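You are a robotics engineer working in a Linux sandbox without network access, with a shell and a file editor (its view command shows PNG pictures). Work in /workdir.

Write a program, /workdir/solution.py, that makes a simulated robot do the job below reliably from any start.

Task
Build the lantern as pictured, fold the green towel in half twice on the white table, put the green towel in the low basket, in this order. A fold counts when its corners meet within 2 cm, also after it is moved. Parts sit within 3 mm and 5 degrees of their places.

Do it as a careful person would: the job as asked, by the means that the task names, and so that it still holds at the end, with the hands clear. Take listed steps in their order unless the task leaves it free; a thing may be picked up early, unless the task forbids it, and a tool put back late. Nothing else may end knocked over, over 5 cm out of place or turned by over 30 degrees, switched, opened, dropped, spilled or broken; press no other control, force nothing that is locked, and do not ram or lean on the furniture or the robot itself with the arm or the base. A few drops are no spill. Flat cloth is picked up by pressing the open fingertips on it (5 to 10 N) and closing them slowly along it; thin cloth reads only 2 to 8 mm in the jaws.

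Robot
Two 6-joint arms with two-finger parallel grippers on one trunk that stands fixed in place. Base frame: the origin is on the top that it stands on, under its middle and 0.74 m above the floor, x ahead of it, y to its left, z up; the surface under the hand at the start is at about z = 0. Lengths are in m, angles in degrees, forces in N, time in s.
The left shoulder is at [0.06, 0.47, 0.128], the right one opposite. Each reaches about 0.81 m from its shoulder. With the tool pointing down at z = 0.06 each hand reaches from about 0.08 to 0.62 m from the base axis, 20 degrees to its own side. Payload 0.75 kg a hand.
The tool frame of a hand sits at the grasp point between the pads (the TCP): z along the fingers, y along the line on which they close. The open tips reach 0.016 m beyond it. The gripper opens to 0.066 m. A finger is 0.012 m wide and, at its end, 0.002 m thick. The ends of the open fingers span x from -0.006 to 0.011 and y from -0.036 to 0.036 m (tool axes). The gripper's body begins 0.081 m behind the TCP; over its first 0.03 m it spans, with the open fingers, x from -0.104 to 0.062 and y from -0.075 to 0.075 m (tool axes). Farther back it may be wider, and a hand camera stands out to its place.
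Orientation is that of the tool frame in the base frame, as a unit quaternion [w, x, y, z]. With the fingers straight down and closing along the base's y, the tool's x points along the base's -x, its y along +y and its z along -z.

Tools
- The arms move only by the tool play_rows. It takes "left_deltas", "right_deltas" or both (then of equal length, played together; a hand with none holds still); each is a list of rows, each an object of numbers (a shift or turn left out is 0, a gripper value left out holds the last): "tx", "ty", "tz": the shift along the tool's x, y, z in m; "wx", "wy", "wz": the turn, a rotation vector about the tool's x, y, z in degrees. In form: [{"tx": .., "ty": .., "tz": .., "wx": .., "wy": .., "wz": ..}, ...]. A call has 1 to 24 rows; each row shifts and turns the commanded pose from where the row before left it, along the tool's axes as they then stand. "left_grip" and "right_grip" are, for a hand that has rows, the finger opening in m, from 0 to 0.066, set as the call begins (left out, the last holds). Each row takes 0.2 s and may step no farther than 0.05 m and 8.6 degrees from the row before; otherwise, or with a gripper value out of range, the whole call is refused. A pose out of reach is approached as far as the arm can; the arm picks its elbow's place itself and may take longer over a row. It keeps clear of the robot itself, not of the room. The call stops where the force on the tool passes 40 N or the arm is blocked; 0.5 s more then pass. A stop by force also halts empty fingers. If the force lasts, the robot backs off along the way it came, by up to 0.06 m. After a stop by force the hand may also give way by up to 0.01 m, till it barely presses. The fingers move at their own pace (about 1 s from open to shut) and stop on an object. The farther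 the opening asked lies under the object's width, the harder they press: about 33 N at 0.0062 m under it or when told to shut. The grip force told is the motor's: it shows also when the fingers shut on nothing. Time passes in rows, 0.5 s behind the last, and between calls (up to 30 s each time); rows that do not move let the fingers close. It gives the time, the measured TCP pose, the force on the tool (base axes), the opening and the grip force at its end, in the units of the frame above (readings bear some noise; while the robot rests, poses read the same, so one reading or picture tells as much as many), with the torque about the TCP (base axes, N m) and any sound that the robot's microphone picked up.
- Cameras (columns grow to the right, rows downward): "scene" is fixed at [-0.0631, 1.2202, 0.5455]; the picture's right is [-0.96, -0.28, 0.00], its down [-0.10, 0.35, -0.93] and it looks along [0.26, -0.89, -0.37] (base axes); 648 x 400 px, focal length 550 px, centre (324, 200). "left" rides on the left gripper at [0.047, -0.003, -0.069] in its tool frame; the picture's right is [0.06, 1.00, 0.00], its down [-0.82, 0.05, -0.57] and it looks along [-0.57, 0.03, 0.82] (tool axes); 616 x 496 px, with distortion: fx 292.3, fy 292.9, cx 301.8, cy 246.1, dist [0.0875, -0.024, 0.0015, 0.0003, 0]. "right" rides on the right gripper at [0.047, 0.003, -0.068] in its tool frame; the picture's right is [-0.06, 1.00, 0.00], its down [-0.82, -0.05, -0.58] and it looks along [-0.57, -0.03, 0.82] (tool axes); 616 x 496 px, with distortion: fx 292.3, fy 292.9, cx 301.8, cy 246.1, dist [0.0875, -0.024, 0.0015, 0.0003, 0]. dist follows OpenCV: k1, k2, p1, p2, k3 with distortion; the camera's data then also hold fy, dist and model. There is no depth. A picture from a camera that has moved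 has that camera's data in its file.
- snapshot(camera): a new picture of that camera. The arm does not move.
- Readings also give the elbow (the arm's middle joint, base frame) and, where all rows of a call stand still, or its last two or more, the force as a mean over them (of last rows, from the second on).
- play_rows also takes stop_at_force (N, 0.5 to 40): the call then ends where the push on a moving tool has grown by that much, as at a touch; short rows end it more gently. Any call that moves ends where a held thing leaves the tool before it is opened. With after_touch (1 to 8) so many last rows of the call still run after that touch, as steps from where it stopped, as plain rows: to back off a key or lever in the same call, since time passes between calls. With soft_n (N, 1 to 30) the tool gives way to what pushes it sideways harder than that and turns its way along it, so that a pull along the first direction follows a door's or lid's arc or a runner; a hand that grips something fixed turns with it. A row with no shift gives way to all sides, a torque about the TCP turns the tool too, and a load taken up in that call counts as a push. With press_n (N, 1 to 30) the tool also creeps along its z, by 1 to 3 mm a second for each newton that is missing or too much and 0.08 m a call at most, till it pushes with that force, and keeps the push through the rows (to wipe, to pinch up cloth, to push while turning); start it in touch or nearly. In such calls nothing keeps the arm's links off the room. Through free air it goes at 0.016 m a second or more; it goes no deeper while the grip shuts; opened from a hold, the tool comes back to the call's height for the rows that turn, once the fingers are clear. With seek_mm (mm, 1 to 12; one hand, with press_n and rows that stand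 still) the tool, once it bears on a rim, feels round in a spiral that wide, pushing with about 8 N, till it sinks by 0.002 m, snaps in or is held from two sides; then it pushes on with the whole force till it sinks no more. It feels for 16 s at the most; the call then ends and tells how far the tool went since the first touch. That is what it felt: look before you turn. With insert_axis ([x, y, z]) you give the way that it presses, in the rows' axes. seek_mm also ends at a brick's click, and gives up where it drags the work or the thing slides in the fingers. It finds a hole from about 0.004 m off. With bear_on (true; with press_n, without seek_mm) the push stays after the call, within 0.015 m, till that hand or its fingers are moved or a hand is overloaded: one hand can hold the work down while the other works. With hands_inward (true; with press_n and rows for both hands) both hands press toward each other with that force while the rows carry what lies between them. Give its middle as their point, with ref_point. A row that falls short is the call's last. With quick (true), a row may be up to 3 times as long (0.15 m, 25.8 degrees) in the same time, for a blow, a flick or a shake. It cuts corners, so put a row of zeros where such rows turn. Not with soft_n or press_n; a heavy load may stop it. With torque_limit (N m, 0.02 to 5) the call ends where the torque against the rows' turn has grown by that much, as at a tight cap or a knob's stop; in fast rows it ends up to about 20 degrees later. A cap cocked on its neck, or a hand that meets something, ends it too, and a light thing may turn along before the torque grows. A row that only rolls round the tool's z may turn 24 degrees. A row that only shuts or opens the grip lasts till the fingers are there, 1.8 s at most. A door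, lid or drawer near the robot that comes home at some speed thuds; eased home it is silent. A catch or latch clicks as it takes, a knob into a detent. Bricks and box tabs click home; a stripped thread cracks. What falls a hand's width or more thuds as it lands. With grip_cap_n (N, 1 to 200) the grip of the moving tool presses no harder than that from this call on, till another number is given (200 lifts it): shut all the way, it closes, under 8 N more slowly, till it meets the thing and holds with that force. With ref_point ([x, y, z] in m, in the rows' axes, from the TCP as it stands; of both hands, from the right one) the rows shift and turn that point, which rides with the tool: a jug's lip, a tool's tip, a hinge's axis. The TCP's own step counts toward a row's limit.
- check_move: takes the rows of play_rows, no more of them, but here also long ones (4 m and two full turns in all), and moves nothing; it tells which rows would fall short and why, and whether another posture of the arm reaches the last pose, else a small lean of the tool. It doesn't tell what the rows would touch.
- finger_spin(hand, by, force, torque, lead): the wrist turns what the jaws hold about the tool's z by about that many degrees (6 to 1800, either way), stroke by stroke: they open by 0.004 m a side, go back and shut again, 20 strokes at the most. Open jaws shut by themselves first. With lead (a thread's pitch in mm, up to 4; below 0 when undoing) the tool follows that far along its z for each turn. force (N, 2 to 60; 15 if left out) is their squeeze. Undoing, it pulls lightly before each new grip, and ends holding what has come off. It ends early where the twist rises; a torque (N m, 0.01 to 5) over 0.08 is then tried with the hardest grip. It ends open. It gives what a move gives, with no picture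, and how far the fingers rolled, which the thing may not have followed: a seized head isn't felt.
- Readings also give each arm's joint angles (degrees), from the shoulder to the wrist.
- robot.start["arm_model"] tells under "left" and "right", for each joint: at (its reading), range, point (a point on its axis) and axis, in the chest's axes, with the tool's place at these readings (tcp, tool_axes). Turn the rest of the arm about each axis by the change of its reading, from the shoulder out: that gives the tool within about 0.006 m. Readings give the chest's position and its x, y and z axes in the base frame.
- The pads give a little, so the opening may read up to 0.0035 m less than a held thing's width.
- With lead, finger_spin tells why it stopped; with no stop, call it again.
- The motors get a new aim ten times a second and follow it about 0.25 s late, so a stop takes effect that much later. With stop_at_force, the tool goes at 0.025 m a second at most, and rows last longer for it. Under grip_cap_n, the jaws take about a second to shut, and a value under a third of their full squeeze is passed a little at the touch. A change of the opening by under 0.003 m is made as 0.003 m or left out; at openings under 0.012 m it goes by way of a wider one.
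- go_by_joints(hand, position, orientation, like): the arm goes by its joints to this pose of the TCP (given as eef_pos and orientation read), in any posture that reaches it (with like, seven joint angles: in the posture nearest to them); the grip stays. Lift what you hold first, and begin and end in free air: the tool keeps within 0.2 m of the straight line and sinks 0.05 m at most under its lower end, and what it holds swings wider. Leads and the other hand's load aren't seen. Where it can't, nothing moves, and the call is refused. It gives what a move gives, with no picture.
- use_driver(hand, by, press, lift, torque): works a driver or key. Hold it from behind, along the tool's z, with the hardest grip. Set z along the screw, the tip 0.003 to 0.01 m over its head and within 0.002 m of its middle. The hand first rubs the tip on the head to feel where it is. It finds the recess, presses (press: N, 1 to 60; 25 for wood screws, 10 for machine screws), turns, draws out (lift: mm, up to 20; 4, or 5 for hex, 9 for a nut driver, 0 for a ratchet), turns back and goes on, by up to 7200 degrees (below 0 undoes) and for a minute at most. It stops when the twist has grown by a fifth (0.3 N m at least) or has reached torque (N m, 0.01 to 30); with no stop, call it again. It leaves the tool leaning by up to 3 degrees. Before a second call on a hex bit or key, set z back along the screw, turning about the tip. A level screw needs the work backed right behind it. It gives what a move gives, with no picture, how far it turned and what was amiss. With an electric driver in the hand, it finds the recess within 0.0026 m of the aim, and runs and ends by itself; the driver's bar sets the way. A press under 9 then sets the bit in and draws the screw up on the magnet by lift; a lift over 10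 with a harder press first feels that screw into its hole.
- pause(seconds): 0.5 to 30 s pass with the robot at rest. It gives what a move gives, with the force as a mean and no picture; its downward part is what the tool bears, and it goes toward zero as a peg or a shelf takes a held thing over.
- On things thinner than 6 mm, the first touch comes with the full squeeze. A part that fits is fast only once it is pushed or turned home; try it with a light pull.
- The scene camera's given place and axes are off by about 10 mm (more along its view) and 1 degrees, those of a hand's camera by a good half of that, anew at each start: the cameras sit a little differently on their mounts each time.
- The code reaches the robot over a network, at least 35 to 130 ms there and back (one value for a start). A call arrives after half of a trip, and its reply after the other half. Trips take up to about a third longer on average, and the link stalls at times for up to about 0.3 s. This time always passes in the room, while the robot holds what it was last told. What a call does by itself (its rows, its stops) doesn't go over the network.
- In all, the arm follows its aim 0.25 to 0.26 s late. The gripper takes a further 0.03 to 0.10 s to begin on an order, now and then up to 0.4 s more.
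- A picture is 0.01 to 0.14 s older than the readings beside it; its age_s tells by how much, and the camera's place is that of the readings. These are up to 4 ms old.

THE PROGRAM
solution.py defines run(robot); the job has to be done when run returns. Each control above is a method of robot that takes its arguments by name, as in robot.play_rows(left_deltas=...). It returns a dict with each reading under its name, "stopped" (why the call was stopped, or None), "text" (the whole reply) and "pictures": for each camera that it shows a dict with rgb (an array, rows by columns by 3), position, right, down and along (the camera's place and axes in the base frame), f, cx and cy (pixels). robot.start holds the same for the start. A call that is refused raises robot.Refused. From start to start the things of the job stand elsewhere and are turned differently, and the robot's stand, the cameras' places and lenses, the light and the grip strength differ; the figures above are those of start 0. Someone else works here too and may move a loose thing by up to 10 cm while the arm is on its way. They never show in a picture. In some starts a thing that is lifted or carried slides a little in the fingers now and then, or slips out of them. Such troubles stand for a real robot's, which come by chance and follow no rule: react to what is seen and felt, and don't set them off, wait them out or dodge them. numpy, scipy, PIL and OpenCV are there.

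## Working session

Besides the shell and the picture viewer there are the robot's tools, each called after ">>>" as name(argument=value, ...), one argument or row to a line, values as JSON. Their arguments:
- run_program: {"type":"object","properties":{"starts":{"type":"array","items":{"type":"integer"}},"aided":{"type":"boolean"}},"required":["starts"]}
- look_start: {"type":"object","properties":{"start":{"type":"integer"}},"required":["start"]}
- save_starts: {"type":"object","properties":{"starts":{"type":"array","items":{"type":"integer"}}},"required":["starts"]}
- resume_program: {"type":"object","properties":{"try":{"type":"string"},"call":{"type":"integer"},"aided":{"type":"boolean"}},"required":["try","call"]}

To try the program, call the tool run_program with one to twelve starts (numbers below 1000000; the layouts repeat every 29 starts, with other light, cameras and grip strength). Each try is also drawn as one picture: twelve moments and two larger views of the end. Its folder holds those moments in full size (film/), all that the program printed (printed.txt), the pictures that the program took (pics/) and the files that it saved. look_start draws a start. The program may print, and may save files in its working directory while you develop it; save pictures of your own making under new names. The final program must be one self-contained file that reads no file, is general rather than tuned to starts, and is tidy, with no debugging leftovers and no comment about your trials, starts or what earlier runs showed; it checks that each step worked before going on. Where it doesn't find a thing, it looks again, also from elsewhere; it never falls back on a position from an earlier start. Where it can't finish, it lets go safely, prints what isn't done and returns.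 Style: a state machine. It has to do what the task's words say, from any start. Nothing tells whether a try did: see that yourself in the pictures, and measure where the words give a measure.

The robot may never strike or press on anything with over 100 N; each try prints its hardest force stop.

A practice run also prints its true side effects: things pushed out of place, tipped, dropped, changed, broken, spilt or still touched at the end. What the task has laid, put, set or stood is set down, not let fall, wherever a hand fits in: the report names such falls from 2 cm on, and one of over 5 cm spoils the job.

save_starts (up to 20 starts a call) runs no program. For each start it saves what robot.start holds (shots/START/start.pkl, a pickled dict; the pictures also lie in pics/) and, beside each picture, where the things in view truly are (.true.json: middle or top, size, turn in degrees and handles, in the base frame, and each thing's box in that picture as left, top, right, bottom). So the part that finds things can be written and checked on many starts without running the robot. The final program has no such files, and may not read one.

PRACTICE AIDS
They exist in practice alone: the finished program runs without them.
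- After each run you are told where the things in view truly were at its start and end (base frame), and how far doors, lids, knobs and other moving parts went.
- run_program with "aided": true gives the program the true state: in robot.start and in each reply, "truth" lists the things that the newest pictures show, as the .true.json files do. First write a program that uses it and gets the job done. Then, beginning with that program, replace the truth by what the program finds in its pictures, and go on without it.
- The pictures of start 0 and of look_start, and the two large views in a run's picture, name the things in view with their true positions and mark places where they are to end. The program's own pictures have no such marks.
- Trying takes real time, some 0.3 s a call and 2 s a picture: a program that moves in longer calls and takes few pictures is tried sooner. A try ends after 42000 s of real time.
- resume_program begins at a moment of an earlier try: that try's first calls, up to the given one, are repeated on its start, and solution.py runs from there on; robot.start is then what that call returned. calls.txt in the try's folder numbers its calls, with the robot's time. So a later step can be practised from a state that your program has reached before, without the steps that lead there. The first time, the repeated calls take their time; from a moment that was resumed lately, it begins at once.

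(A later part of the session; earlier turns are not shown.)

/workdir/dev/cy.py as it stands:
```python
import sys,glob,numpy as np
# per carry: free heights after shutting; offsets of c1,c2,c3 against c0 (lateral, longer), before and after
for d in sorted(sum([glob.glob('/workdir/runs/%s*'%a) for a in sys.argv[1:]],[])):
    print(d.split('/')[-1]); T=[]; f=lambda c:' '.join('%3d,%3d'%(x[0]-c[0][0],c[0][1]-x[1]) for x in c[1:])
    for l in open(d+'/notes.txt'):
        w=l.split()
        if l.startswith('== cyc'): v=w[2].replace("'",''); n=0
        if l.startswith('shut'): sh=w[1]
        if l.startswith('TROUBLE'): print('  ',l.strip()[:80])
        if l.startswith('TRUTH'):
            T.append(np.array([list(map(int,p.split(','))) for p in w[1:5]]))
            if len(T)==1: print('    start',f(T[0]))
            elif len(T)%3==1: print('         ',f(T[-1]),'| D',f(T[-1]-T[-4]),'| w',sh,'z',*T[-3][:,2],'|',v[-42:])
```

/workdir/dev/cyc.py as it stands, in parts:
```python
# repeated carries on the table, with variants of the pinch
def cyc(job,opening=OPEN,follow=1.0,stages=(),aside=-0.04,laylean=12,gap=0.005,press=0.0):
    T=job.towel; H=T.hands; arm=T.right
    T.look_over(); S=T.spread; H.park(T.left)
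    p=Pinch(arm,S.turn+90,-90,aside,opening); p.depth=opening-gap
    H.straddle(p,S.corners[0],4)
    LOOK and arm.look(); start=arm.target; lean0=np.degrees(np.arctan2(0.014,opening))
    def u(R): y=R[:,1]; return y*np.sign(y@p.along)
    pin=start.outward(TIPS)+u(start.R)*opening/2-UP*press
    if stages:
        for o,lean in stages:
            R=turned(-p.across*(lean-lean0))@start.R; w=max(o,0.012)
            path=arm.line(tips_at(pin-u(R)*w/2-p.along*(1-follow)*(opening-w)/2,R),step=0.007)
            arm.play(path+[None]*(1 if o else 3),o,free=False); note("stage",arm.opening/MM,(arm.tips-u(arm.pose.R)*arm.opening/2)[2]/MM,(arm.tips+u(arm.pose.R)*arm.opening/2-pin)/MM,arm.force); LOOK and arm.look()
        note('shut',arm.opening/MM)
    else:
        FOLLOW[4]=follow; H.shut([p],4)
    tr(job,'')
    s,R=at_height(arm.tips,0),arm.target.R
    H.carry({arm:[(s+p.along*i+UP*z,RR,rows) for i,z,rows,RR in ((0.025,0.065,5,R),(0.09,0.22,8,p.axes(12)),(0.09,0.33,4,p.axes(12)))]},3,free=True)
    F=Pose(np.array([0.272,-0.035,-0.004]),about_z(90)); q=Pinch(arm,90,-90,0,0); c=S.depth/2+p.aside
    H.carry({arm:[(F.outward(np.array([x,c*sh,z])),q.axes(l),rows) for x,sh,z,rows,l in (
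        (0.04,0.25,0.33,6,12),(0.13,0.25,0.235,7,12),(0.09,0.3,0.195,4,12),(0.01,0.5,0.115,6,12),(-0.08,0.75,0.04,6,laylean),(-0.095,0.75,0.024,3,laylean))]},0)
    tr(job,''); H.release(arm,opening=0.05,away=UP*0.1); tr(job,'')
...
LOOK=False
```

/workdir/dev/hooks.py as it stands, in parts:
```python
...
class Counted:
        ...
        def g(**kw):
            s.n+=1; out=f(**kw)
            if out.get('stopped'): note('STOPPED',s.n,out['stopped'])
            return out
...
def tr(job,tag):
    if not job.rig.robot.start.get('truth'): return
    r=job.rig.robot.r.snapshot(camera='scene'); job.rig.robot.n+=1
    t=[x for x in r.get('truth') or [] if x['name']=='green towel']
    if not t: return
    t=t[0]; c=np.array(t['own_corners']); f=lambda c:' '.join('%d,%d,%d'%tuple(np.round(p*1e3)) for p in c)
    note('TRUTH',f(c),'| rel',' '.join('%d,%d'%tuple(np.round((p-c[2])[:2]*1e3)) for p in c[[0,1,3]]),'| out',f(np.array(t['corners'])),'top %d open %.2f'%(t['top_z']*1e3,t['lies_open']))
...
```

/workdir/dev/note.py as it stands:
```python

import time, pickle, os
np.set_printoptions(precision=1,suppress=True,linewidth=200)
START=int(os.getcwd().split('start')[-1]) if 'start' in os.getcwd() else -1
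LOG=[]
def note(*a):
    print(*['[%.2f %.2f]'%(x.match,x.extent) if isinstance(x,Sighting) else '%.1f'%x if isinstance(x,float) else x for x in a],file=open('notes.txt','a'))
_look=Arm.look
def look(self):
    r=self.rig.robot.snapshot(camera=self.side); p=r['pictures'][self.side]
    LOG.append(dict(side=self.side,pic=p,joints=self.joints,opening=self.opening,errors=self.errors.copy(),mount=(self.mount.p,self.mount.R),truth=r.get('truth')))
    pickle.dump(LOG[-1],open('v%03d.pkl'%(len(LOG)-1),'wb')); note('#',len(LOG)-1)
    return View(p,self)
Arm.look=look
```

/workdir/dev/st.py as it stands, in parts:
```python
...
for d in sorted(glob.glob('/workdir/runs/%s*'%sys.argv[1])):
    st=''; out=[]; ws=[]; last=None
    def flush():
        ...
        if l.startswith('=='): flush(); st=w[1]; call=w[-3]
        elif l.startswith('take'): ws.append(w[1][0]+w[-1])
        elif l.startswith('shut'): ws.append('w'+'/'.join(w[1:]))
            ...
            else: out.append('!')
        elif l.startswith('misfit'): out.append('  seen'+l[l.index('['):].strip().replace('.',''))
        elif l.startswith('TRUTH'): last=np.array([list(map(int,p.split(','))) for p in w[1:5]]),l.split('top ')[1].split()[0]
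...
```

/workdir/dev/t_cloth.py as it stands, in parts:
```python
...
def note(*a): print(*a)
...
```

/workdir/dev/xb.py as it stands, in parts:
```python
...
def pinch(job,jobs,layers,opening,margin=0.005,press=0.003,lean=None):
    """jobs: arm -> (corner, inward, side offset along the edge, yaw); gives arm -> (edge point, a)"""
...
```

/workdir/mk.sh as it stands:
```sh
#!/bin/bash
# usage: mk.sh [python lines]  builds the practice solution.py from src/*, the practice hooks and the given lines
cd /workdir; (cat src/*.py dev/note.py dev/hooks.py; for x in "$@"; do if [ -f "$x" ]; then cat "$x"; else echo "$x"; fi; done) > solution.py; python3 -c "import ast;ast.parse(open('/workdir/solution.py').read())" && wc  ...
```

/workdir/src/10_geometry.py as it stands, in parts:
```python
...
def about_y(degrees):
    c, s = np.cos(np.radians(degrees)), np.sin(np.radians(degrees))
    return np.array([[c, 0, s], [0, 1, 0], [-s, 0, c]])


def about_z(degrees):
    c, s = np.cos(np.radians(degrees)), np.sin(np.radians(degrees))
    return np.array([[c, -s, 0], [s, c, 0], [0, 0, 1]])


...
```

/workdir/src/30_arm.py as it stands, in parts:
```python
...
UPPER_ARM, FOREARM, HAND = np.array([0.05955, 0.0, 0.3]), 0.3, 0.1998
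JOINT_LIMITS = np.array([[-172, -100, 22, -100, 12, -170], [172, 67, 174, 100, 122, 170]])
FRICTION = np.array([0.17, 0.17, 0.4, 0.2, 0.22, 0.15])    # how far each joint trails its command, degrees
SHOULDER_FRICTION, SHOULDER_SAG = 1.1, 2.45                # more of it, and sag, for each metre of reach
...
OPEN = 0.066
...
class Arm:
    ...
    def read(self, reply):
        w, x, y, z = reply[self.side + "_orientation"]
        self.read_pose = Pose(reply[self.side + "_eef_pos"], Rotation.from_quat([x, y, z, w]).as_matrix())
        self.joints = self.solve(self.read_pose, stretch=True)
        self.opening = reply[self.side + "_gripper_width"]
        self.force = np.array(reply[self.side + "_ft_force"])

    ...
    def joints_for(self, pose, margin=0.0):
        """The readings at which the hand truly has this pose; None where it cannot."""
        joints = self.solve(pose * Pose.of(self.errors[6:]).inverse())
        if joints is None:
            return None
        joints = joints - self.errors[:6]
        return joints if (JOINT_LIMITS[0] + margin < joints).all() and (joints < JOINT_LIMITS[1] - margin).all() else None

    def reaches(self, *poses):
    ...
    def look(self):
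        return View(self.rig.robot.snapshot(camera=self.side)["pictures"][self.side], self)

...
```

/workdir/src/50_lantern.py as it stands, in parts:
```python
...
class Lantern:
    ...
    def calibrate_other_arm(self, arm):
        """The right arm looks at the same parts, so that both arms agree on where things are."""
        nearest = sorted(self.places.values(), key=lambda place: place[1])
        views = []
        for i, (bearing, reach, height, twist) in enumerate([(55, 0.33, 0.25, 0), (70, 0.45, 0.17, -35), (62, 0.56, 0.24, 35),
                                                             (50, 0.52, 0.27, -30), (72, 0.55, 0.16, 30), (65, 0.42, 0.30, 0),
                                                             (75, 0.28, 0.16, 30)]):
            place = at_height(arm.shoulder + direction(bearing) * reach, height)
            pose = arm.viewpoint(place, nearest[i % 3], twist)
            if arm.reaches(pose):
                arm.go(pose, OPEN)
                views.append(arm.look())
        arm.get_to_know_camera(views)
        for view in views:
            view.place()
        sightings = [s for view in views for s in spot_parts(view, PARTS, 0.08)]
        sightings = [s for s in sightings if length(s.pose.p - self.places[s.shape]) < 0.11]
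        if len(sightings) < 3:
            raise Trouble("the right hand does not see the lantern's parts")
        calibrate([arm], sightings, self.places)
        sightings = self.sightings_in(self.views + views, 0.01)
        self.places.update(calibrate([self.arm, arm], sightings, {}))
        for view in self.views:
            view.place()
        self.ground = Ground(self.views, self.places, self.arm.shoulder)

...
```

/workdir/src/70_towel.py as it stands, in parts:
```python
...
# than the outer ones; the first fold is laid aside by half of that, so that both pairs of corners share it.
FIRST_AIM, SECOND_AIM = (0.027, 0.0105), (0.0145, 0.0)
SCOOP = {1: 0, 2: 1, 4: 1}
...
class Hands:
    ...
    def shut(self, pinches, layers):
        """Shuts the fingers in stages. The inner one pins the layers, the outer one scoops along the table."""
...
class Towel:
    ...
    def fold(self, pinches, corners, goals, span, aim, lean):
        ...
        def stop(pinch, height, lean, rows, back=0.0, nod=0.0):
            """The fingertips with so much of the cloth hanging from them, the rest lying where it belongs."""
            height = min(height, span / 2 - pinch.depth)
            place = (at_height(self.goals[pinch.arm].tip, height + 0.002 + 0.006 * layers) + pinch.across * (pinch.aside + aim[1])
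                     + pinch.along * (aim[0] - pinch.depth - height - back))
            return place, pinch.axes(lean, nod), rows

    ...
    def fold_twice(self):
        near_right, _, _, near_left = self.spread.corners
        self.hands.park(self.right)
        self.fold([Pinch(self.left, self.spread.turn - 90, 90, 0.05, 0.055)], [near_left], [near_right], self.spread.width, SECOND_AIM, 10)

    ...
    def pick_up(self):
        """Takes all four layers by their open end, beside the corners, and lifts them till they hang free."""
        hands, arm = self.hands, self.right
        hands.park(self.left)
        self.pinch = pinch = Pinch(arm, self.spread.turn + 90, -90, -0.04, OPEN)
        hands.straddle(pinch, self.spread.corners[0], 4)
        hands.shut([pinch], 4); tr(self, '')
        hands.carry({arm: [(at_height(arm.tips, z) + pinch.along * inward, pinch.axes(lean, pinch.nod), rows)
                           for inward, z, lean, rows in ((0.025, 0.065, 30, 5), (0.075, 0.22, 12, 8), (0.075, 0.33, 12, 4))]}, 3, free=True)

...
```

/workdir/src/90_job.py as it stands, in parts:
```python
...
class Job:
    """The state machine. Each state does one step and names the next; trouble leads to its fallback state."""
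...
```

View /workdir/runs/076_start142/film/06_104s.png

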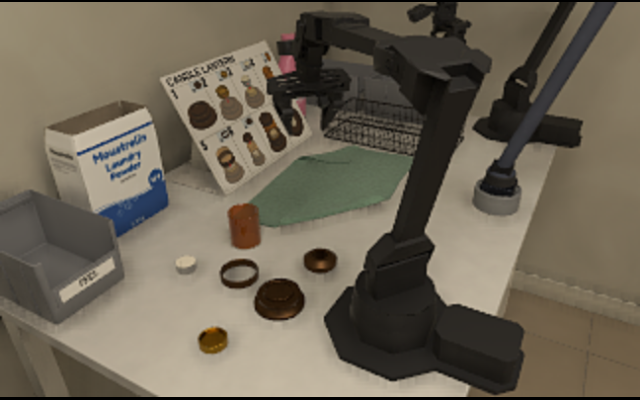

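```bash
cd /workdir && python3 - <<'E'
s=open('src/30_arm.py').read()
s=s.replace('''        return joints if (JOINT_LIMITS[0] + margin < joints).all() and (joints < JOINT_LIMITS[1] - margin).all() else None
''','''        elbow = self.shoulder + about_z(joints[0]) @ about_y(joints[1]) @ UPPER_ARM
        free = (JOINT_LIMITS[0] + margin < joints).all() and (joints < JOINT_LIMITS[1] - margin).all() and elbow[1] > ELBOW_LIMIT
        return joints if free else None
''')
s=s.replace('''FRICTION = np.array(''','''ELBOW_LIMIT = -0.575                                       # there may be a wall on the right
FRICTION = np.array(''',1)
open('src/30_arm.py','w').write(s)
s=open('src/50_lantern.py').read()
s=s.replace("(75, 0.28, 0.16, 30)]):","(72, 0.37, 0.17, 30)]):")
open('src/50_lantern.py','w').write(s)
s=open('src/70_towel.py').read()
s=s.replace('''FIRST_AIM, SECOND_AIM = (0.027, 0.0105), (0.0145, 0.0)''','''FIRST_AIM, SECOND_AIM = {"left": (0.024, 0.007), "right": (0.028, 0.007)}, {"left": (0.007, -0.004)}
ASIDE = [0.05, -0.04]''')
s=s.replace("pinch.across * (pinch.aside + aim[1])","pinch.across * (pinch.aside + aim[pinch.arm.side][1])").replace("pinch.along * (aim[0] - pinch.depth","pinch.along * (aim[pinch.arm.side][0] - pinch.depth")
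s=s.replace("self.spread.turn - 90, 90, 0.05, 0.055)","self.spread.turn - 90, 90, ASIDE[0], 0.055)").replace("self.spread.turn + 90, -90, -0.04, OPEN)","self.spread.turn + 90, -90, ASIDE[1], OPEN)")
open('src/70_towel.py','w').write(s)
s=open('dev/cyc.py').read()
a=s.index("    LOOK and arm.look(); start="); b=s.index("    tr(job,'')\n    s,R")
s=s[:a]+"    H.shut([p],4); LOOK and arm.look()\n"+s[b:]
s=s.replace("def cyc(job,opening=OPEN,follow=1.0,stages=(),","def cyc(job,opening=OPEN,")
open('dev/cyc.py','w').write(s)
E
./mk.sh dev/cyc.py "RESUME=('083_start133',356)" "LOOK=True; VARIANTS=[dict(aside=a) for a in (-0.07,-0.07,-0.1,-0.1,-0.07,-0.1)]"
```

```text
2131 solution.py
```

>>> resume_program(
  try="083_start133",
  call=356,
  aided=true,
)

```text
start 133: the program ran to its end; ended at 886 s after 169 calls; force stops 0; side effects: none; picture: runs/085_start133/film.png
truly, at the start (base frame, m): lantern foot middle [0.128, 0.131, 0.015], turned -65.0 degrees; lantern cup middle [0.387, 0.301, 0.007], turned -59.0 degrees; lantern glass middle [0.501, 0.311, 0.035], turned -112.0 degrees; lantern band middle [0.266, 0.301, 0.008], turned 157.0 degrees; lantern crown middle [0.335, 0.166, 0.013], turned 155.0 degrees; green towel middle [0.381, -0.114, 0.004], its own corners [[0.228, -0.336, 0.003], [0.38, -0.224, 0.008], [0.519, 0.116, 0.003], [0.418, -0.058, 0.008]], 81% lying open; white table top [0.35, -0.1, 0.0], turned -90.0 degrees; leaflet middle [0.643, -0.122, 0.133], turned -83.0 degrees; low basket middle [0.369, -0.461, 0.034], turned -90.0 degrees; laundry powder box middle [0.7, 0.25, 0.118], turned -90.0 degrees
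truly, at the end (base frame, m): lantern glass middle [0.325, 0.411, 0.059], turned -95.0 degrees; lantern crown middle [0.325, 0.411, 0.1], turned -170.0 degrees; green towel middle [0.279, -0.058, 0.018], its own corners [[0.204, 0.0, 0.01], [0.206, -0.144, 0.003], [0.206, -0.178, 0.003], [0.193, -0.163, 0.011]], 26% lying open; white table top [0.35, -0.1, 0.0], turned -90.0 degrees; low basket top [0.369, -0.461, 0.004], turned -90.0 degrees; leaflet middle [0.643, -0.122, 0.133], turned -83.0 degrees; low basket middle [0.369, -0.461, 0.034], turned -90.0 degrees
truly, parts that move: washing machine start button slides from 0 (shut) to 2 (open) mm: -0 at the start, -0 to -0 on the way, -0 at the end
```

```bash
cd /workdir && python3 dev/cy.py 085; grep "pinch\|STOP" runs/085*/notes.txt | cut -c1-100
```

```text
085_start133
    start   3, 12  11, 21  20,  4
           -2, 11   7, 19  10,  0 | D  -5, -1  -4, -2 -10, -4 | w 11.8 z 3 9 8 47 | {aside:-0.07}
           -9,  3   1, 12   1,-10 | D  -7, -8  -6, -7  -9,-10 | w 11.9 z 3 8 22 47 | {aside:-0.07}
           -9, 30   0, 51  -3, 30 | D   0, 27  -1, 39  -4, 40 | w 12.0 z 3 11 14 42 | {aside:-0.1}
          -17, 50  -4, 74 -15, 51 | D  -8, 20  -4, 23 -12, 21 | w 12.6 z 3 4 3 24 | {aside:-0.1}
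           -1,135   1,178 -13,163 | D  16, 85   5,104   2,112 | w 8.0 z 3 6 12 18 | {aside:-0.07}
            2,144   2,178 -11,163 | D   3,  9   1,  0   2,  0 | w 13.9 z 20 3 3 10 | {aside:-0.1}
pinch right off -1.6 touch 7.5 a 61.5 side -70.7 [ 0.1 -0.7 13.2]
pinch right off 1.3 touch 7.5 a 61.2 side -70.3 [-1.  -2.3 12.8]
STOPPED 404 stopped in row 4 (right hand): the held thing left the tool; the commanded pose is now t
pinch right off 6.3 touch 7.5 a 61.4 side -100.0 [-1.  -1.7 11.3]
STOPPED 433 stopped in row 3 (right hand): the held thing left the tool; the commanded pose is now t
pinch right off 7.9 touch 7.3 a 61.8 side -100.1 [ 1.1 -1.1 10.4]
pinch right off 4.1 touch 7.6 a 61.5 side -70.2 [ 0.2 -0.9 10.7]
pinch right off 11.8 touch 7.3 a 62.6 side -100.7 [ 0.9 -0.4 10.3]
```

```bash
cd /workdir && cat > dev/f1.py <<'E'
ORDER=[143,155,144,145,164,146,147,163,148,149,171,150]
_i=ORDER.index(START)
_s=(0.004,0.009)[_i//2%2]
FIRST_AIM={"left":((0.018,0.024)[_i%2],_s),"right":(0.028,_s)}
ASIDE=[(0.035,0.05,0.065)[_i//4],(-0.05,-0.065)[(_i+_i//2)%2]]
note('VAR',FIRST_AIM['left'][0]*1e3,_s*1e3,ASIDE[0]*1e3,ASIDE[1]*1e3)
Job.TOLERANCE=property(lambda s:0.02 if s.towel.folds==1 else 1)
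BAIL=3; MEND=True
E
python3 - <<'E'
s=open('/workdir/dev/st.py').read()
s=s.replace("st=''; out=[]","st=''; call=''; out=[]").replace("        elif l.startswith('take')","        elif l.startswith('VAR'): out.append(l.strip())\n        elif l.startswith('take')")
s=s.replace("out.append('  seen'+l[l.index('['):].strip().replace('.',''))","out.append('  seen '+' '.join('%d,%d'%tuple(round(float(x)) for x in g.split()) for g in re.findall(r'\\[(.*?)\\]',l)))")
open('/workdir/dev/st.py','w').write(s)
E
./mk.sh dev/f1.py
```

```text
2113 solution.py
```

>>> run_program(
  starts=[143,155,144,145,164,146,147,163,148,149,171,150],
  aided=true,
)

```text
start 143: the program ran to its end; ended at 686 s after 399 calls; force stops 0; side effects: none; picture: runs/086_start143/film.png
truly, at the start (base frame, m): lantern foot middle [0.14, 0.176, 0.015], turned -114.0 degrees; lantern cup middle [0.246, 0.407, 0.007], turned -132.0 degrees; lantern tealight middle [0.393, 0.273, 0.009], turned -175.0 degrees; lantern glass middle [0.471, 0.173, 0.035], turned -94.0 degrees; lantern band middle [0.121, 0.298, 0.008], turned -161.0 degrees; lantern crown middle [0.375, 0.352, 0.013], turned -119.0 degrees; green towel middle [0.306, -0.111, 0.004], its own corners [[0.189, -0.354, 0.003], [0.321, -0.22, 0.008], [0.408, 0.138, 0.003], [0.334, -0.051, 0.008]], 81% lying open; white table top [0.35, -0.1, 0.0], turned -90.0 degrees; low basket top [0.377, -0.461, 0.004], turned -90.0 degrees; leaflet middle [0.639, -0.081, 0.133], turned -93.0 degrees; low basket middle [0.377, -0.461, 0.034], turned -90.0 degrees; laundry powder box middle [0.7, 0.25, 0.118], turned -90.0 degrees
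truly, at the end (base frame, m): lantern foot middle [0.437, 0.457, 0.015], turned -91.0 degrees; lantern glass middle [0.438, 0.457, 0.059], turned -80.0 degrees; lantern band middle [0.437, 0.458, 0.032], turned -132.0 degrees; lantern crown middle [0.438, 0.458, 0.1], turned -130.0 degrees; green towel middle [0.341, -0.452, 0.019], its own corners [[0.261, -0.4, 0.011], [0.223, -0.399, 0.007], [0.224, -0.403, 0.013], [0.239, -0.391, 0.024]], 26% lying open; white table top [0.35, -0.1, 0.0], turned -90.0 degrees; low basket top [0.377, -0.461, 0.004], turned -90.0 degrees; low basket middle [0.377, -0.461, 0.034], turned -90.0 degrees; parts bin middle [0.395, -0.66, 0.063], turned -90.0 degrees; lid middle [0.7, -0.45, 0.249], turned -90.0 degrees; parts bin middle [0.65, 0.46, 0.063], turned -90.0 degrees; fabric softener middle [0.7, -0.45, 0.132], turned -90.0 degrees
truly, parts that move: washing machine start button slides from 0 (shut) to 2 (open) mm: -0 at the start, -0 to -0 on the way, -0 at the end
Done.

start 155: the program ran to its end; ended at 623 s after 370 calls; force stops 0; side effects: none; picture: runs/086_start155/film.png
truly, at the start (base frame, m): lantern foot middle [0.25, 0.448, 0.015], turned -96.0 degrees; lantern cup middle [0.178, 0.316, 0.007], turned -46.0 degrees; lantern tealight middle [0.347, 0.594, 0.009], turned -167.0 degrees; lantern glass middle [0.366, 0.498, 0.035], turned 93.0 degrees; lantern band middle [0.582, 0.505, 0.008], turned 28.0 degrees; lantern crown middle [0.404, 0.37, 0.013], turned 5.0 degrees; green towel middle [0.371, 0.088, 0.004], its own corners [[0.237, -0.146, 0.003], [0.378, -0.021, 0.008], [0.489, 0.33, 0.003], [0.402, 0.147, 0.008]], 81% lying open; white table top [0.35,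 0.1, 0.0], turned -90.0 degrees; low basket top [0.366, -0.256, 0.004], turned -89.0 degrees; parts bin middle [0.395, -0.46, 0.063], turned -90.0 degrees; low basket middle [0.366, -0.256, 0.034], turned -89.0 degrees; parts bin middle [0.65, -0.46, 0.063], turned -90.0 degrees; lid middle [0.7, -0.25, 0.249], turned -90.0 degrees; fabric softener middle [0.7, -0.25, 0.132], turned -90.0 degrees
truly, at the end (base frame, m): lantern foot middle [0.236, 0.639, 0.015], turned -46.0 degrees; lantern glass middle [0.236, 0.64, 0.059], turned 130.0 degrees; lantern band middle [0.237, 0.639, 0.032], turned -153.0 degrees; lantern crown middle [0.236, 0.639, 0.1], turned 63.0 degrees; green towel middle [0.335, -0.251, 0.016], its own corners [[0.226, -0.198, 0.007], [0.214, -0.195, 0.011], [0.223, -0.19, 0.02], [0.23, -0.184, 0.023]], 26% lying open; white table top [0.35, 0.1, 0.0], turned -90.0 degrees; low basket top [0.367, -0.26, 0.004], turned -88.0 degrees; parts bin middle [0.395, -0.46, 0.063], turned -90.0 degrees; low basket middle [0.367, -0.26, 0.034], turned -88.0 degrees; parts bin middle [0.65, -0.46, 0.063], turned -90.0 degrees; lid middle [0.7, -0.25, 0.249], turned -90.0 degrees; laundry powder box middle [0.7, 0.45, 0.118], turned -90.0 degrees
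truly, parts that move: washing machine start button slides from 0 (shut) to 2 (open) mm: -0 at the start, -0 to -0 on the way, -0 at the end; washing machine power button slides from 0 (shut) to 2 (open) mm: -0 at the start, -0 to -0 on the way, -0 at the end
pick_part: the fingers have missed the band
put_back: stopped in row 1 (left hand): the held thing left the tool
Done.

start 144: the program ran to its end; ended at 617 s after 372 calls; force stops 0; side effects: none; picture: runs/086_start144/film.png
truly, at the start (base frame, m): lantern foot middle [0.198, 0.095, 0.015], turned -130.0 degrees; lantern cup middle [0.166, 0.304, 0.007], turned 25.0 degrees; lantern tealight middle [0.39, 0.308, 0.009], turned 101.0 degrees; lantern glass middle [0.399, 0.39, 0.035], turned -9.0 degrees; lantern band middle [0.545, 0.275, 0.008], turned -8.0 degrees; lantern crown middle [0.272, 0.411, 0.013], turned 103.0 degrees; green towel middle [0.371, -0.112, 0.004], its own corners [[0.238, -0.346, 0.003], [0.378, -0.221, 0.008], [0.489, 0.13, 0.003], [0.402, -0.053, 0.008]], 81% lying open; white table top [0.35, -0.1, 0.0], turned -90.0 degrees; low basket top [0.39, -0.456, 0.004], turned -88.0 degrees; low basket middle [0.39, -0.456, 0.034], turned -88.0 degrees; leaflet middle [0.65, -0.078, 0.133], turned -91.0 degrees; laundry powder box middle [0.7, 0.25, 0.118], turned -90.0 degrees
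truly, at the end (base frame, m): lantern foot middle [0.468, 0.477, 0.015], turned -145.0 degrees; lantern cup middle [0.469, 0.477, 0.031], turned -10.0 degrees; lantern tealight middle [0.468, 0.477, 0.037], turned -32.0 degrees; lantern glass middle [0.469, 0.384, 0.035], turned -10.0 degrees; lantern band middle [0.545, 0.275, 0.008], turned -8.0 degrees; lantern crown middle [0.272, 0.411, 0.013], turned 103.0 degrees; green towel middle [0.371, -0.112, 0.004], its own corners [[0.238, -0.346, 0.003], [0.378, -0.221, 0.008], [0.489, 0.13, 0.003], [0.402, -0.053, 0.008]], 81% lying open; white table top [0.35, -0.1, 0.0], turned -90.0 degrees; low basket top [0.39, -0.456, 0.004], turned -88.0 degrees; low basket middle [0.39, -0.456, 0.034], turned -88.0 degrees; parts bin middle [0.395, -0.66, 0.063], turned -90.0 degrees
truly, parts that move: washing machine start button slides from 0 (shut) to 2 (open) mm: -0 at the start, -0 to -0 on the way, -0 at the end
pick_part: the glass is not in sight
pick_part: the glass is not in sight
pick_part: the glass is not in sight
pick_part: the glass is not in sight
pick_part: the glass is not in sight
pick_part: the glass is not in sight

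start 145: the program ran to its end; ended at 754 s after 440 calls; force stops 2, the hardest at 49 N; side effects: none; picture: runs/086_start145/film.png
truly, at the start (base frame, m): lantern foot middle [0.202, 0.163, 0.015], turned 112.0 degrees; lantern cup middle [0.057, 0.283, 0.007], turned -40.0 degrees; lantern tealight middle [0.357, 0.383, 0.009], turned 27.0 degrees; lantern glass middle [0.532, 0.204, 0.035], turned 68.0 degrees; lantern band middle [0.513, 0.323, 0.008], turned -103.0 degrees; lantern crown middle [0.386, 0.216, 0.013], turned -1.0 degrees; green towel middle [0.397, -0.118, 0.004], its own corners [[0.274, -0.356, 0.003], [0.409, -0.228, 0.008], [0.504, 0.128, 0.003], [0.426, -0.059, 0.008]], 81% lying open; white table top [0.35, -0.1, 0.0], turned -90.0 degrees; low basket top [0.383, -0.454, 0.004], turned -89.0 degrees; leaflet middle [0.645, -0.074, 0.133], turned -91.0 degrees; low basket middle [0.383, -0.454, 0.034], turned -89.0 degrees; laundry powder box middle [0.7, 0.25, 0.118], turned -90.0 degrees
truly, at the end (base frame, m): lantern foot middle [0.436, 0.454, 0.015], turned 126.0 degrees; lantern glass middle [0.436, 0.454, 0.059], turned 45.0 degrees; lantern band middle [0.436, 0.454, 0.032], turned -61.0 degrees; lantern crown middle [0.436, 0.455, 0.1], turned -15.0 degrees; green towel middle [0.345, -0.452, 0.017], its own corners [[0.261, -0.395, 0.012], [0.228, -0.389, 0.01], [0.237, -0.388, 0.032], [0.254, -0.387, 0.04]], 26% lying open; white table top [0.35, -0.1, 0.0], turned -90.0 degrees; low basket top [0.383, -0.454, 0.004], turned -89.0 degrees; low basket middle [0.383, -0.454, 0.034], turned -89.0 degrees; parts bin middle [0.395, -0.66, 0.063], turned -90.0 degrees; lid middle [0.7,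 -0.45, 0.249], turned -90.0 degrees; parts bin middle [0.65, 0.46, 0.063], turned -90.0 degrees; fabric softener middle [0.7, -0.45, 0.132], turned -90.0 degrees
truly, parts that move: washing machine start button slides from 0 (shut) to 2 (open) mm: -0 at the start, -0 to -0 on the way, -0 at the end
fold_twice: stopped in row 2 (left hand): the force on the tool passed its limit at 40 N (the readings are from after the stop)
fold_twice: stopped in row 4 (left hand): the force on the tool passed its limit at 49 N (the readings are from after the stop)
Done.

start 164: the program ran to its end; ended at 748 s after 424 calls; force stops 0; side effects: none; picture: runs/086_start164/film.png
truly, at the start (base frame, m): lantern foot middle [0.106, 0.314, 0.015], turned 138.0 degrees; lantern cup middle [0.279, 0.53, 0.007], turned 154.0 degrees; lantern tealight middle [0.551, 0.475, 0.009], turned -55.0 degrees; lantern glass middle [0.467, 0.395, 0.035], turned 24.0 degrees; lantern band middle [0.285, 0.616, 0.008], turned -81.0 degrees; lantern crown middle [0.273, 0.359, 0.013], turned 15.0 degrees; green towel middle [0.384, 0.084, 0.004], its own corners [[0.235, -0.141, 0.003], [0.385, -0.026, 0.008], [0.519, 0.317, 0.003], [0.42, 0.14, 0.008]], 81% lying open; white table top [0.35, 0.1, 0.0], turned -90.0 degrees; low basket top [0.371, -0.259, 0.004], turned -92.0 degrees; parts bin middle [0.395, -0.46, 0.063], turned -90.0 degrees; low basket middle [0.371, -0.259, 0.034], turned -92.0 degrees; parts bin middle [0.65, -0.46, 0.063], turned -90.0 degrees; fabric softener middle [0.7, -0.25, 0.132], turned -90.0 degrees
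truly, at the end (base frame, m): lantern foot middle [0.41, 0.603, 0.015], turned -128.0 degrees; lantern glass middle [0.41, 0.604, 0.059], turned 55.0 degrees; lantern band middle [0.41, 0.604, 0.032], turned -94.0 degrees; lantern crown middle [0.41, 0.604, 0.1], turned 64.0 degrees; green towel middle [0.331, -0.254, 0.018], its own corners [[0.214, -0.2, 0.007], [0.216, -0.207, 0.013], [0.221, -0.196, 0.041], [0.237, -0.197, 0.042]], 25% lying open; white table top [0.35, 0.1, 0.0], turned -90.0 degrees; low basket top [0.372, -0.269, 0.004], turned -90.0 degrees; parts bin middle [0.395, -0.46, 0.063], turned -90.0 degrees; low basket middle [0.372, -0.269, 0.034], turned -90.0 degrees; parts bin middle [0.65, -0.46, 0.063], turned -90.0 degrees; laundry powder box middle [0.7, 0.45, 0.118], turned -90.0 degrees; fabric softener middle [0.7, -0.25, 0.132], turned -90.0 degrees
pick_part: the fingers have missed the band
pick_part: the fingers have missed the band
open_flap: the fingers have missed the towel
Done.

start 146: the program ran to its end; ended at 642 s after 379 calls; force stops 0; side effects: none; picture: runs/086_start146/film.png
truly, at the start (base frame, m): lantern foot middle [0.278, 0.164, 0.015], turned -119.0 degrees; lantern cup middle [0.156, 0.237, 0.007], turned 17.0 degrees; lantern tealight middle [0.168, 0.359, 0.009], turned 9.0 degrees; lantern glass middle [0.491, 0.194, 0.035], turned 159.0 degrees; lantern band middle [0.36, 0.308, 0.008], turned 86.0 degrees; lantern crown middle [0.021, 0.215, 0.013], turned 52.0 degrees; green towel middle [0.391, -0.103, 0.004], its own corners [[0.258, -0.337, 0.003], [0.399, -0.212, 0.008], [0.509, 0.139, 0.003], [0.422, -0.044, 0.008]], 81% lying open; white table top [0.35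, -0.1, 0.0], turned -90.0 degrees; low basket top [0.365, -0.463, 0.004], turned -88.0 degrees; leaflet middle [0.645, -0.083, 0.133], turned -91.0 degrees; laundry powder box middle [0.7, 0.25, 0.118], turned -90.0 degrees
truly, at the end (base frame, m): lantern foot middle [0.333, 0.429, 0.015], turned -72.0 degrees; lantern glass middle [0.334, 0.429, 0.059], turned 163.0 degrees; lantern band middle [0.333, 0.428, 0.032], turned 107.0 degrees; lantern crown middle [0.334, 0.428, 0.1], turned 145.0 degrees; green towel middle [0.327, -0.459, 0.016], its own corners [[0.214, -0.405, 0.007], [0.204, -0.399, 0.009], [0.223, -0.392, 0.019], [0.23, -0.393, 0.024]], 27% lying open; white table top [0.35, -0.1, 0.0], turned -90.0 degrees; low basket top [0.365, -0.463, 0.004], turned -88.0 degrees; low basket middle [0.365, -0.463, 0.034], turned -88.0 degrees; parts bin middle [0.395, -0.66, 0.063], turned -90.0 degrees; lid middle [0.7, -0.45, 0.249], turned -90.0 degrees; parts bin middle [0.65, 0.46, 0.063], turned -90.0 degrees; fabric softener middle [0.7, -0.45, 0.132], turned -90.0 degrees
truly, parts that move: washing machine start button slides from 0 (shut) to 2 (open) mm: -0 at the start, -0 to -0 on the way, -0 at the end
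pick_part: the fingers have missed the band
Done.

start 147: the program ran to its end; ended at 662 s after 387 calls; force stops 0; side effects: none; picture: runs/086_start147/film.png
truly, at the start (base frame, m): lantern foot middle [0.176, 0.269, 0.015], turned -8.0 degrees; lantern cup middle [0.418, 0.377, 0.007], turned -84.0 degrees; lantern tealight middle [0.264, 0.118, 0.009], turned -103.0 degrees; lantern glass middle [0.32, 0.317, 0.035], turned 168.0 degrees; lantern band middle [0.5, 0.286, 0.008], turned 100.0 degrees; lantern crown middle [0.318, 0.463, 0.013], turned -140.0 degrees; green towel middle [0.327, -0.092, 0.004], its own corners [[0.229, -0.343, 0.003], [0.35, -0.199, 0.008], [0.408, 0.164, 0.003], [0.349, -0.029, 0.008]], 81% lying open; white table top [0.35, -0.1, 0.0], turned -90.0 degrees; leaflet middle [0.626, -0.094, 0.133], turned -92.0 degrees; low basket middle [0.388, -0.462, 0.034], turned -91.0 degrees; laundry powder box middle [0.7, 0.25, 0.118], turned -90.0 degrees
truly, at the end (base frame, m): lantern foot middle [0.449, 0.481, 0.015], turned -45.0 degrees; lantern glass middle [0.45, 0.481, 0.059], turned 109.0 degrees; lantern band middle [0.45, 0.481, 0.032], turned 61.0 degrees; lantern crown middle [0.449, 0.48, 0.1], turned 165.0 degrees; green towel middle [0.354, -0.462, 0.017], its own corners [[0.236, -0.411, 0.007], [0.24, -0.396, 0.009], [0.255, -0.389, 0.018], [0.26, -0.384, 0.022]], 27% lying open; white table top [0.35, -0.1, 0.0], turned -90.0 degrees; low basket top [0.388, -0.462, 0.004], turned -91.0 degrees; low basket middle [0.388, -0.462, 0.034], turned -91.0 degrees; parts bin middle [0.395, -0.66, 0.063], turned -90.0 degrees; lid middle [0.7, -0.45, 0.249], turned -90.0 degrees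; parts bin middle [0.651, 0.463, 0.063], turned -91.0 degrees; fabric softener middle [0.7, -0.45, 0.132], turned -90.0 degrees
truly, parts that move: washing machine start button slides from 0 (shut) to 2 (open) mm: -0 at the start, -0 to -0 on the way, -0 at the end
pick_part: the fingers have missed the band
Done.

start 163: the program ran to its end; ended at 351 s after 191 calls; force stops 0; side effects: none; picture: runs/086_start163/film.png
truly, at the start (base frame, m): lantern foot middle [0.22, 0.243, 0.015], turned 10.0 degrees; lantern cup middle [0.559, 0.276, 0.007], turned 143.0 degrees; lantern tealight middle [0.473, 0.512, 0.009], turned -40.0 degrees; lantern glass middle [0.501, 0.367, 0.035], turned 1.0 degrees; lantern band middle [0.318, 0.545, 0.008], turned 138.0 degrees; lantern crown middle [0.392, 0.353, 0.013], turned -160.0 degrees; green towel middle [0.371, -0.012, 0.004], its own corners [[0.238, -0.246, 0.003], [0.378, -0.121, 0.008], [0.489, 0.23, 0.003], [0.402, 0.047, 0.008]], 81% lying open; white table top [0.35, 0.0, 0.0], turned -90.0 degrees; low basket top [0.39, -0.364, 0.004], turned -91.0 degrees; leaflet middle [0.662, 0.006, 0.133], turned -92.0 degrees; laundry powder box middle [0.7, 0.35, 0.118], turned -90.0 degrees; low basket middle [0.39, -0.364, 0.034], turned -91.0 degrees; parts bin middle [0.65, 0.56, 0.063], turned -90.0 degrees
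truly, at the end (base frame, m): lantern foot middle [0.421, 0.577, 0.015], turned 2.0 degrees; lantern glass middle [0.421, 0.578, 0.059], turned -47.0 degrees; lantern band middle [0.421, 0.578, 0.032], turned -161.0 degrees; lantern crown middle [0.421, 0.579, 0.1], turned 156.0 degrees; green towel middle [0.371, -0.012, 0.004], its own corners [[0.238, -0.246, 0.003], [0.378, -0.121, 0.008], [0.489, 0.23, 0.003], [0.402, 0.047, 0.008]], 81% lying open; white table top [0.35, 0.0, 0.0], turned -90.0 degrees; low basket top [0.39, -0.364, 0.004], turned -91.0 degrees; low basket middle [0.39, -0.364, 0.034], turned -91.0 degrees; parts bin middle [0.395, -0.56, 0.063], turned -90.0 degrees; laundry powder box middle [0.7, 0.35, 0.118], turned -90.0 degrees; parts bin middle [0.65, 0.56, 0.063], turned -90.0 degrees
find_basket: the basket is not in sight
find_basket: the basket is not in sight
find_basket: the basket is not in sight

start 148: the program ran to its end; ended at 653 s after 391 calls; force stops 0; side effects: none; picture: runs/086_start148/film.png
truly, at the start (base frame, m): lantern foot middle [0.16, 0.188, 0.015], turned -140.0 degrees; lantern cup middle [0.196, 0.399, 0.007], turned -122.0 degrees; lantern tealight middle [0.301, 0.423, 0.009], turned 57.0 degrees; lantern glass middle [0.573, 0.171, 0.035], turned -159.0 degrees; lantern band middle [0.435, 0.295, 0.008], turned 22.0 degrees; lantern crown middle [0.373, 0.164, 0.013], turned -96.0 degrees; green towel middle [0.371, -0.112, 0.004], its own corners [[0.238, -0.346, 0.003], [0.378, -0.221, 0.008], [0.489, 0.13, 0.003], [0.402, -0.053, 0.008]], 81% lying open; white table top [0.35, -0.1, 0.0], turned -90.0 degrees; low basket top [0.398, -0.463, 0.004], turned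 -91.0 degrees; leaflet middle [0.647, -0.104, 0.133], turned -94.0 degrees; laundry powder box middle [0.7, 0.25, 0.118], turned -90.0 degrees; low basket middle [0.398, -0.463, 0.034], turned -91.0 degrees; parts bin middle [0.65, 0.46, 0.063], turned -90.0 degrees
truly, at the end (base frame, m): lantern foot middle [0.407, 0.419, 0.015], turned -77.0 degrees; lantern glass middle [0.408, 0.42, 0.059], turned -126.0 degrees; lantern band middle [0.407, 0.42, 0.032], turned 42.0 degrees; lantern crown middle [0.407, 0.42, 0.1], turned -59.0 degrees; green towel middle [0.366, -0.455, 0.016], its own corners [[0.246, -0.387, 0.007], [0.248, -0.391, 0.013], [0.252, -0.404, 0.02], [0.271, -0.393, 0.026]], 27% lying open; white table top [0.35, -0.1, 0.0], turned -90.0 degrees; low basket top [0.398, -0.463, 0.004], turned -91.0 degrees; low basket middle [0.398, -0.463, 0.034], turned -91.0 degrees; parts bin middle [0.395, -0.66, 0.063], turned -90.0 degrees; lid middle [0.7, -0.45, 0.249], turned -90.0 degrees; parts bin middle [0.65, 0.46, 0.063], turned -90.0 degrees; fabric softener middle [0.7, -0.45, 0.132], turned -90.0 degrees
truly, parts that move: washing machine start button slides from 0 (shut) to 2 (open) mm: -0 at the start, -0 to -0 on the way, -0 at the end
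Done.

start 149: the program ran to its end; ended at 671 s after 405 calls; force stops 0; side effects: none; picture: runs/086_start149/film.png
truly, at the start (base frame, m): lantern foot middle [0.289, 0.175, 0.015], turned -179.0 degrees; lantern cup middle [0.455, 0.323, 0.007], turned 58.0 degrees; lantern tealight middle [0.44, 0.204, 0.009], turned 66.0 degrees; lantern glass middle [0.55, 0.311, 0.035], turned 105.0 degrees; lantern band middle [0.069, 0.245, 0.008], turned 104.0 degrees; lantern crown middle [0.239, 0.35, 0.013], turned -5.0 degrees; green towel middle [0.405, -0.105, 0.004], its own corners [[0.269, -0.338, 0.003], [0.411, -0.214, 0.008], [0.526, 0.135, 0.003], [0.437, -0.047, 0.008]], 81% lying open; white table top [0.35, -0.1, 0.0], turned -90.0 degrees; low basket top [0.455, -0.468, 0.004], turned -91.0 degrees; leaflet middle [0.66, -0.116, 0.133], turned -89.0 degrees; low basket middle [0.455, -0.468, 0.034], turned -91.0 degrees; laundry powder box middle [0.7, 0.25, 0.118], turned -90.0 degrees
truly, at the end (base frame, m): lantern foot middle [0.336, 0.428, 0.015], turned -134.0 degrees; lantern glass middle [0.336, 0.428, 0.059], turned 99.0 degrees; lantern band middle [0.337, 0.428, 0.032], turned -176.0 degrees; lantern crown middle [0.337, 0.429, 0.1], turned 33.0 degrees; green towel middle [0.419, -0.466, 0.017], its own corners [[0.302, -0.42, 0.007], [0.3, -0.402, 0.011], [0.308, -0.405, 0.026], [0.324, -0.399, 0.029]], 26% lying open; white table top [0.35, -0.1, 0.0], turned -90.0 degrees; low basket top [0.455, -0.468, 0.004], turned -91.0 degrees; low basket middle [0.455, -0.468, 0.034], turned -91.0 degrees; parts bin middle [0.395, -0.66, 0.063], turned -90.0 degrees; lid middle [0.7, -0.45, 0.249], turned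 -90.0 degrees; parts bin middle [0.65, 0.46, 0.063], turned -90.0 degrees; fabric softener middle [0.7, -0.45, 0.132], turned -90.0 degrees
truly, parts that move: washing machine start button slides from 0 (shut) to 2 (open) mm: -0 at the start, -0 to -0 on the way, -0 at the end
pick_part: stopped in row 5 (left hand): the held thing left the tool
pick_part: the fingers have missed the band
Done.

start 171: the program ran to its end; ended at 838 s after 506 calls; force stops 0; side effects: none; picture: runs/086_start171/film.png
truly, at the start (base frame, m): lantern foot middle [0.25, 0.51, 0.015], turned 92.0 degrees; lantern cup middle [0.289, 0.637, 0.007], turned 18.0 degrees; lantern tealight middle [0.455, 0.515, 0.009], turned 28.0 degrees; lantern glass middle [0.413, 0.386, 0.035], turned -54.0 degrees; lantern band middle [0.353, 0.486, 0.008], turned -2.0 degrees; lantern crown middle [0.24, 0.386, 0.013], turned 20.0 degrees; green towel middle [0.371, 0.088, 0.004], its own corners [[0.237, -0.146, 0.003], [0.378, -0.021, 0.008], [0.489, 0.33, 0.003], [0.402, 0.147, 0.008]], 81% lying open; white table top [0.35, 0.1, 0.0], turned -90.0 degrees; low basket top [0.35, -0.254, 0.004], turned -90.0 degrees; parts bin middle [0.395, -0.46, 0.063], turned -90.0 degrees; low basket middle [0.35, -0.254, 0.034], turned -90.0 degrees; parts bin middle [0.65, -0.46, 0.063], turned -90.0 degrees; lid middle [0.7, -0.25, 0.249], turned -90.0 degrees; fabric softener middle [0.7, -0.25, 0.132], turned -90.0 degrees
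truly, at the end (base frame, m): lantern foot middle [0.401, 0.619, 0.015], turned 77.0 degrees; lantern glass middle [0.402, 0.619, 0.059], turned -17.0 degrees; lantern band middle [0.402, 0.62, 0.032], turned 20.0 degrees; lantern crown middle [0.402, 0.62, 0.1], turned 67.0 degrees; green towel middle [0.314, -0.273, 0.016], its own corners [[0.201, -0.224, 0.007], [0.187, -0.222, 0.009], [0.204, -0.213, 0.021], [0.212, -0.207, 0.024]], 27% lying open; white table top [0.35, 0.1, 0.0], turned -90.0 degrees; low basket top [0.351, -0.276, 0.004], turned -86.0 degrees; parts bin middle [0.395, -0.46, 0.063], turned -90.0 degrees; low basket middle [0.351, -0.276, 0.034], turned -86.0 degrees; parts bin middle [0.65, -0.46, 0.063], turned -90.0 degrees; lid middle [0.7, -0.25, 0.249], turned -90.0 degrees; laundry powder box middle [0.7, 0.45, 0.118], turned -90.0 degrees
truly, parts that move: washing machine start button slides from 0 (shut) to 2 (open) mm: -0 at the start, -0 to -0 on the way, -0 at the end; washing machine power button slides from 0 (shut) to 2 (open) mm: -0 at the start, -0 to -0 on the way, -0 at the end
place_foot: the foot has been moved
check_fold: the corners do not meet
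Done.

start 150: the program ran to its end; ended at 446 s after 237 calls; force stops 0; side effects: none; picture: runs/086_start150/film.png
truly, at the start (base frame, m): lantern foot middle [0.224, 0.239, 0.015], turned 168.0 degrees; lantern cup middle [0.195, 0.448, 0.007], turned 112.0 degrees; lantern tealight middle [0.483, 0.372, 0.009], turned -81.0 degrees; lantern glass middle [0.462, 0.284, 0.035], turned 114.0 degrees; lantern band middle [0.557, 0.319, 0.008], turned -179.0 degrees; lantern crown middle [0.346, 0.543, 0.013], turned 6.0 degrees; green towel middle [0.371, -0.012, 0.004], its own corners [[0.237, -0.246, 0.003], [0.378, -0.121, 0.008], [0.489, 0.23, 0.003], [0.402, 0.047, 0.008]], 81% lying open; white table top [0.35, 0.0, 0.0], turned -90.0 degrees; leaflet middle [0.64, -0.022, 0.133], turned -95.0 degrees; low basket middle [0.383, -0.358, 0.034], turned -89.0 degrees; laundry powder box middle [0.7, 0.35, 0.118], turned -90.0 degrees
truly, at the end (base frame, m): lantern foot middle [0.462, 0.512, 0.015], turned 139.0 degrees; lantern glass middle [0.462, 0.512, 0.059], turned 106.0 degrees; lantern band middle [0.462, 0.513, 0.032], turned 43.0 degrees; lantern crown middle [0.463, 0.512, 0.1], turned -112.0 degrees; green towel middle [0.371, -0.012, 0.004], its own corners [[0.237, -0.246, 0.003], [0.378, -0.121, 0.008], [0.489, 0.23, 0.003], [0.402, 0.047, 0.008]], 81% lying open; white table top [0.35, 0.0, 0.0], turned -90.0 degrees; low basket top [0.383, -0.358, 0.004], turned -89.0 degrees; low basket middle [0.383, -0.358, 0.034], turned -89.0 degrees; parts bin middle [0.395, -0.56, 0.063], turned -90.0 degrees; laundry powder box middle [0.7, 0.35, 0.118], turned -90.0 degrees; parts bin middle [0.65, 0.564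, 0.063], turned -92.0 degrees
truly, parts that move: washing machine start button slides from 0 (shut) to 2 (open) mm: -0 at the start, -0 to -0 on the way, -0 at the end
check_part: the tealight does not sit in its place
find_basket: the basket is not in sight
find_basket: the basket is not in sight
find_basket: the basket is not in sight
```

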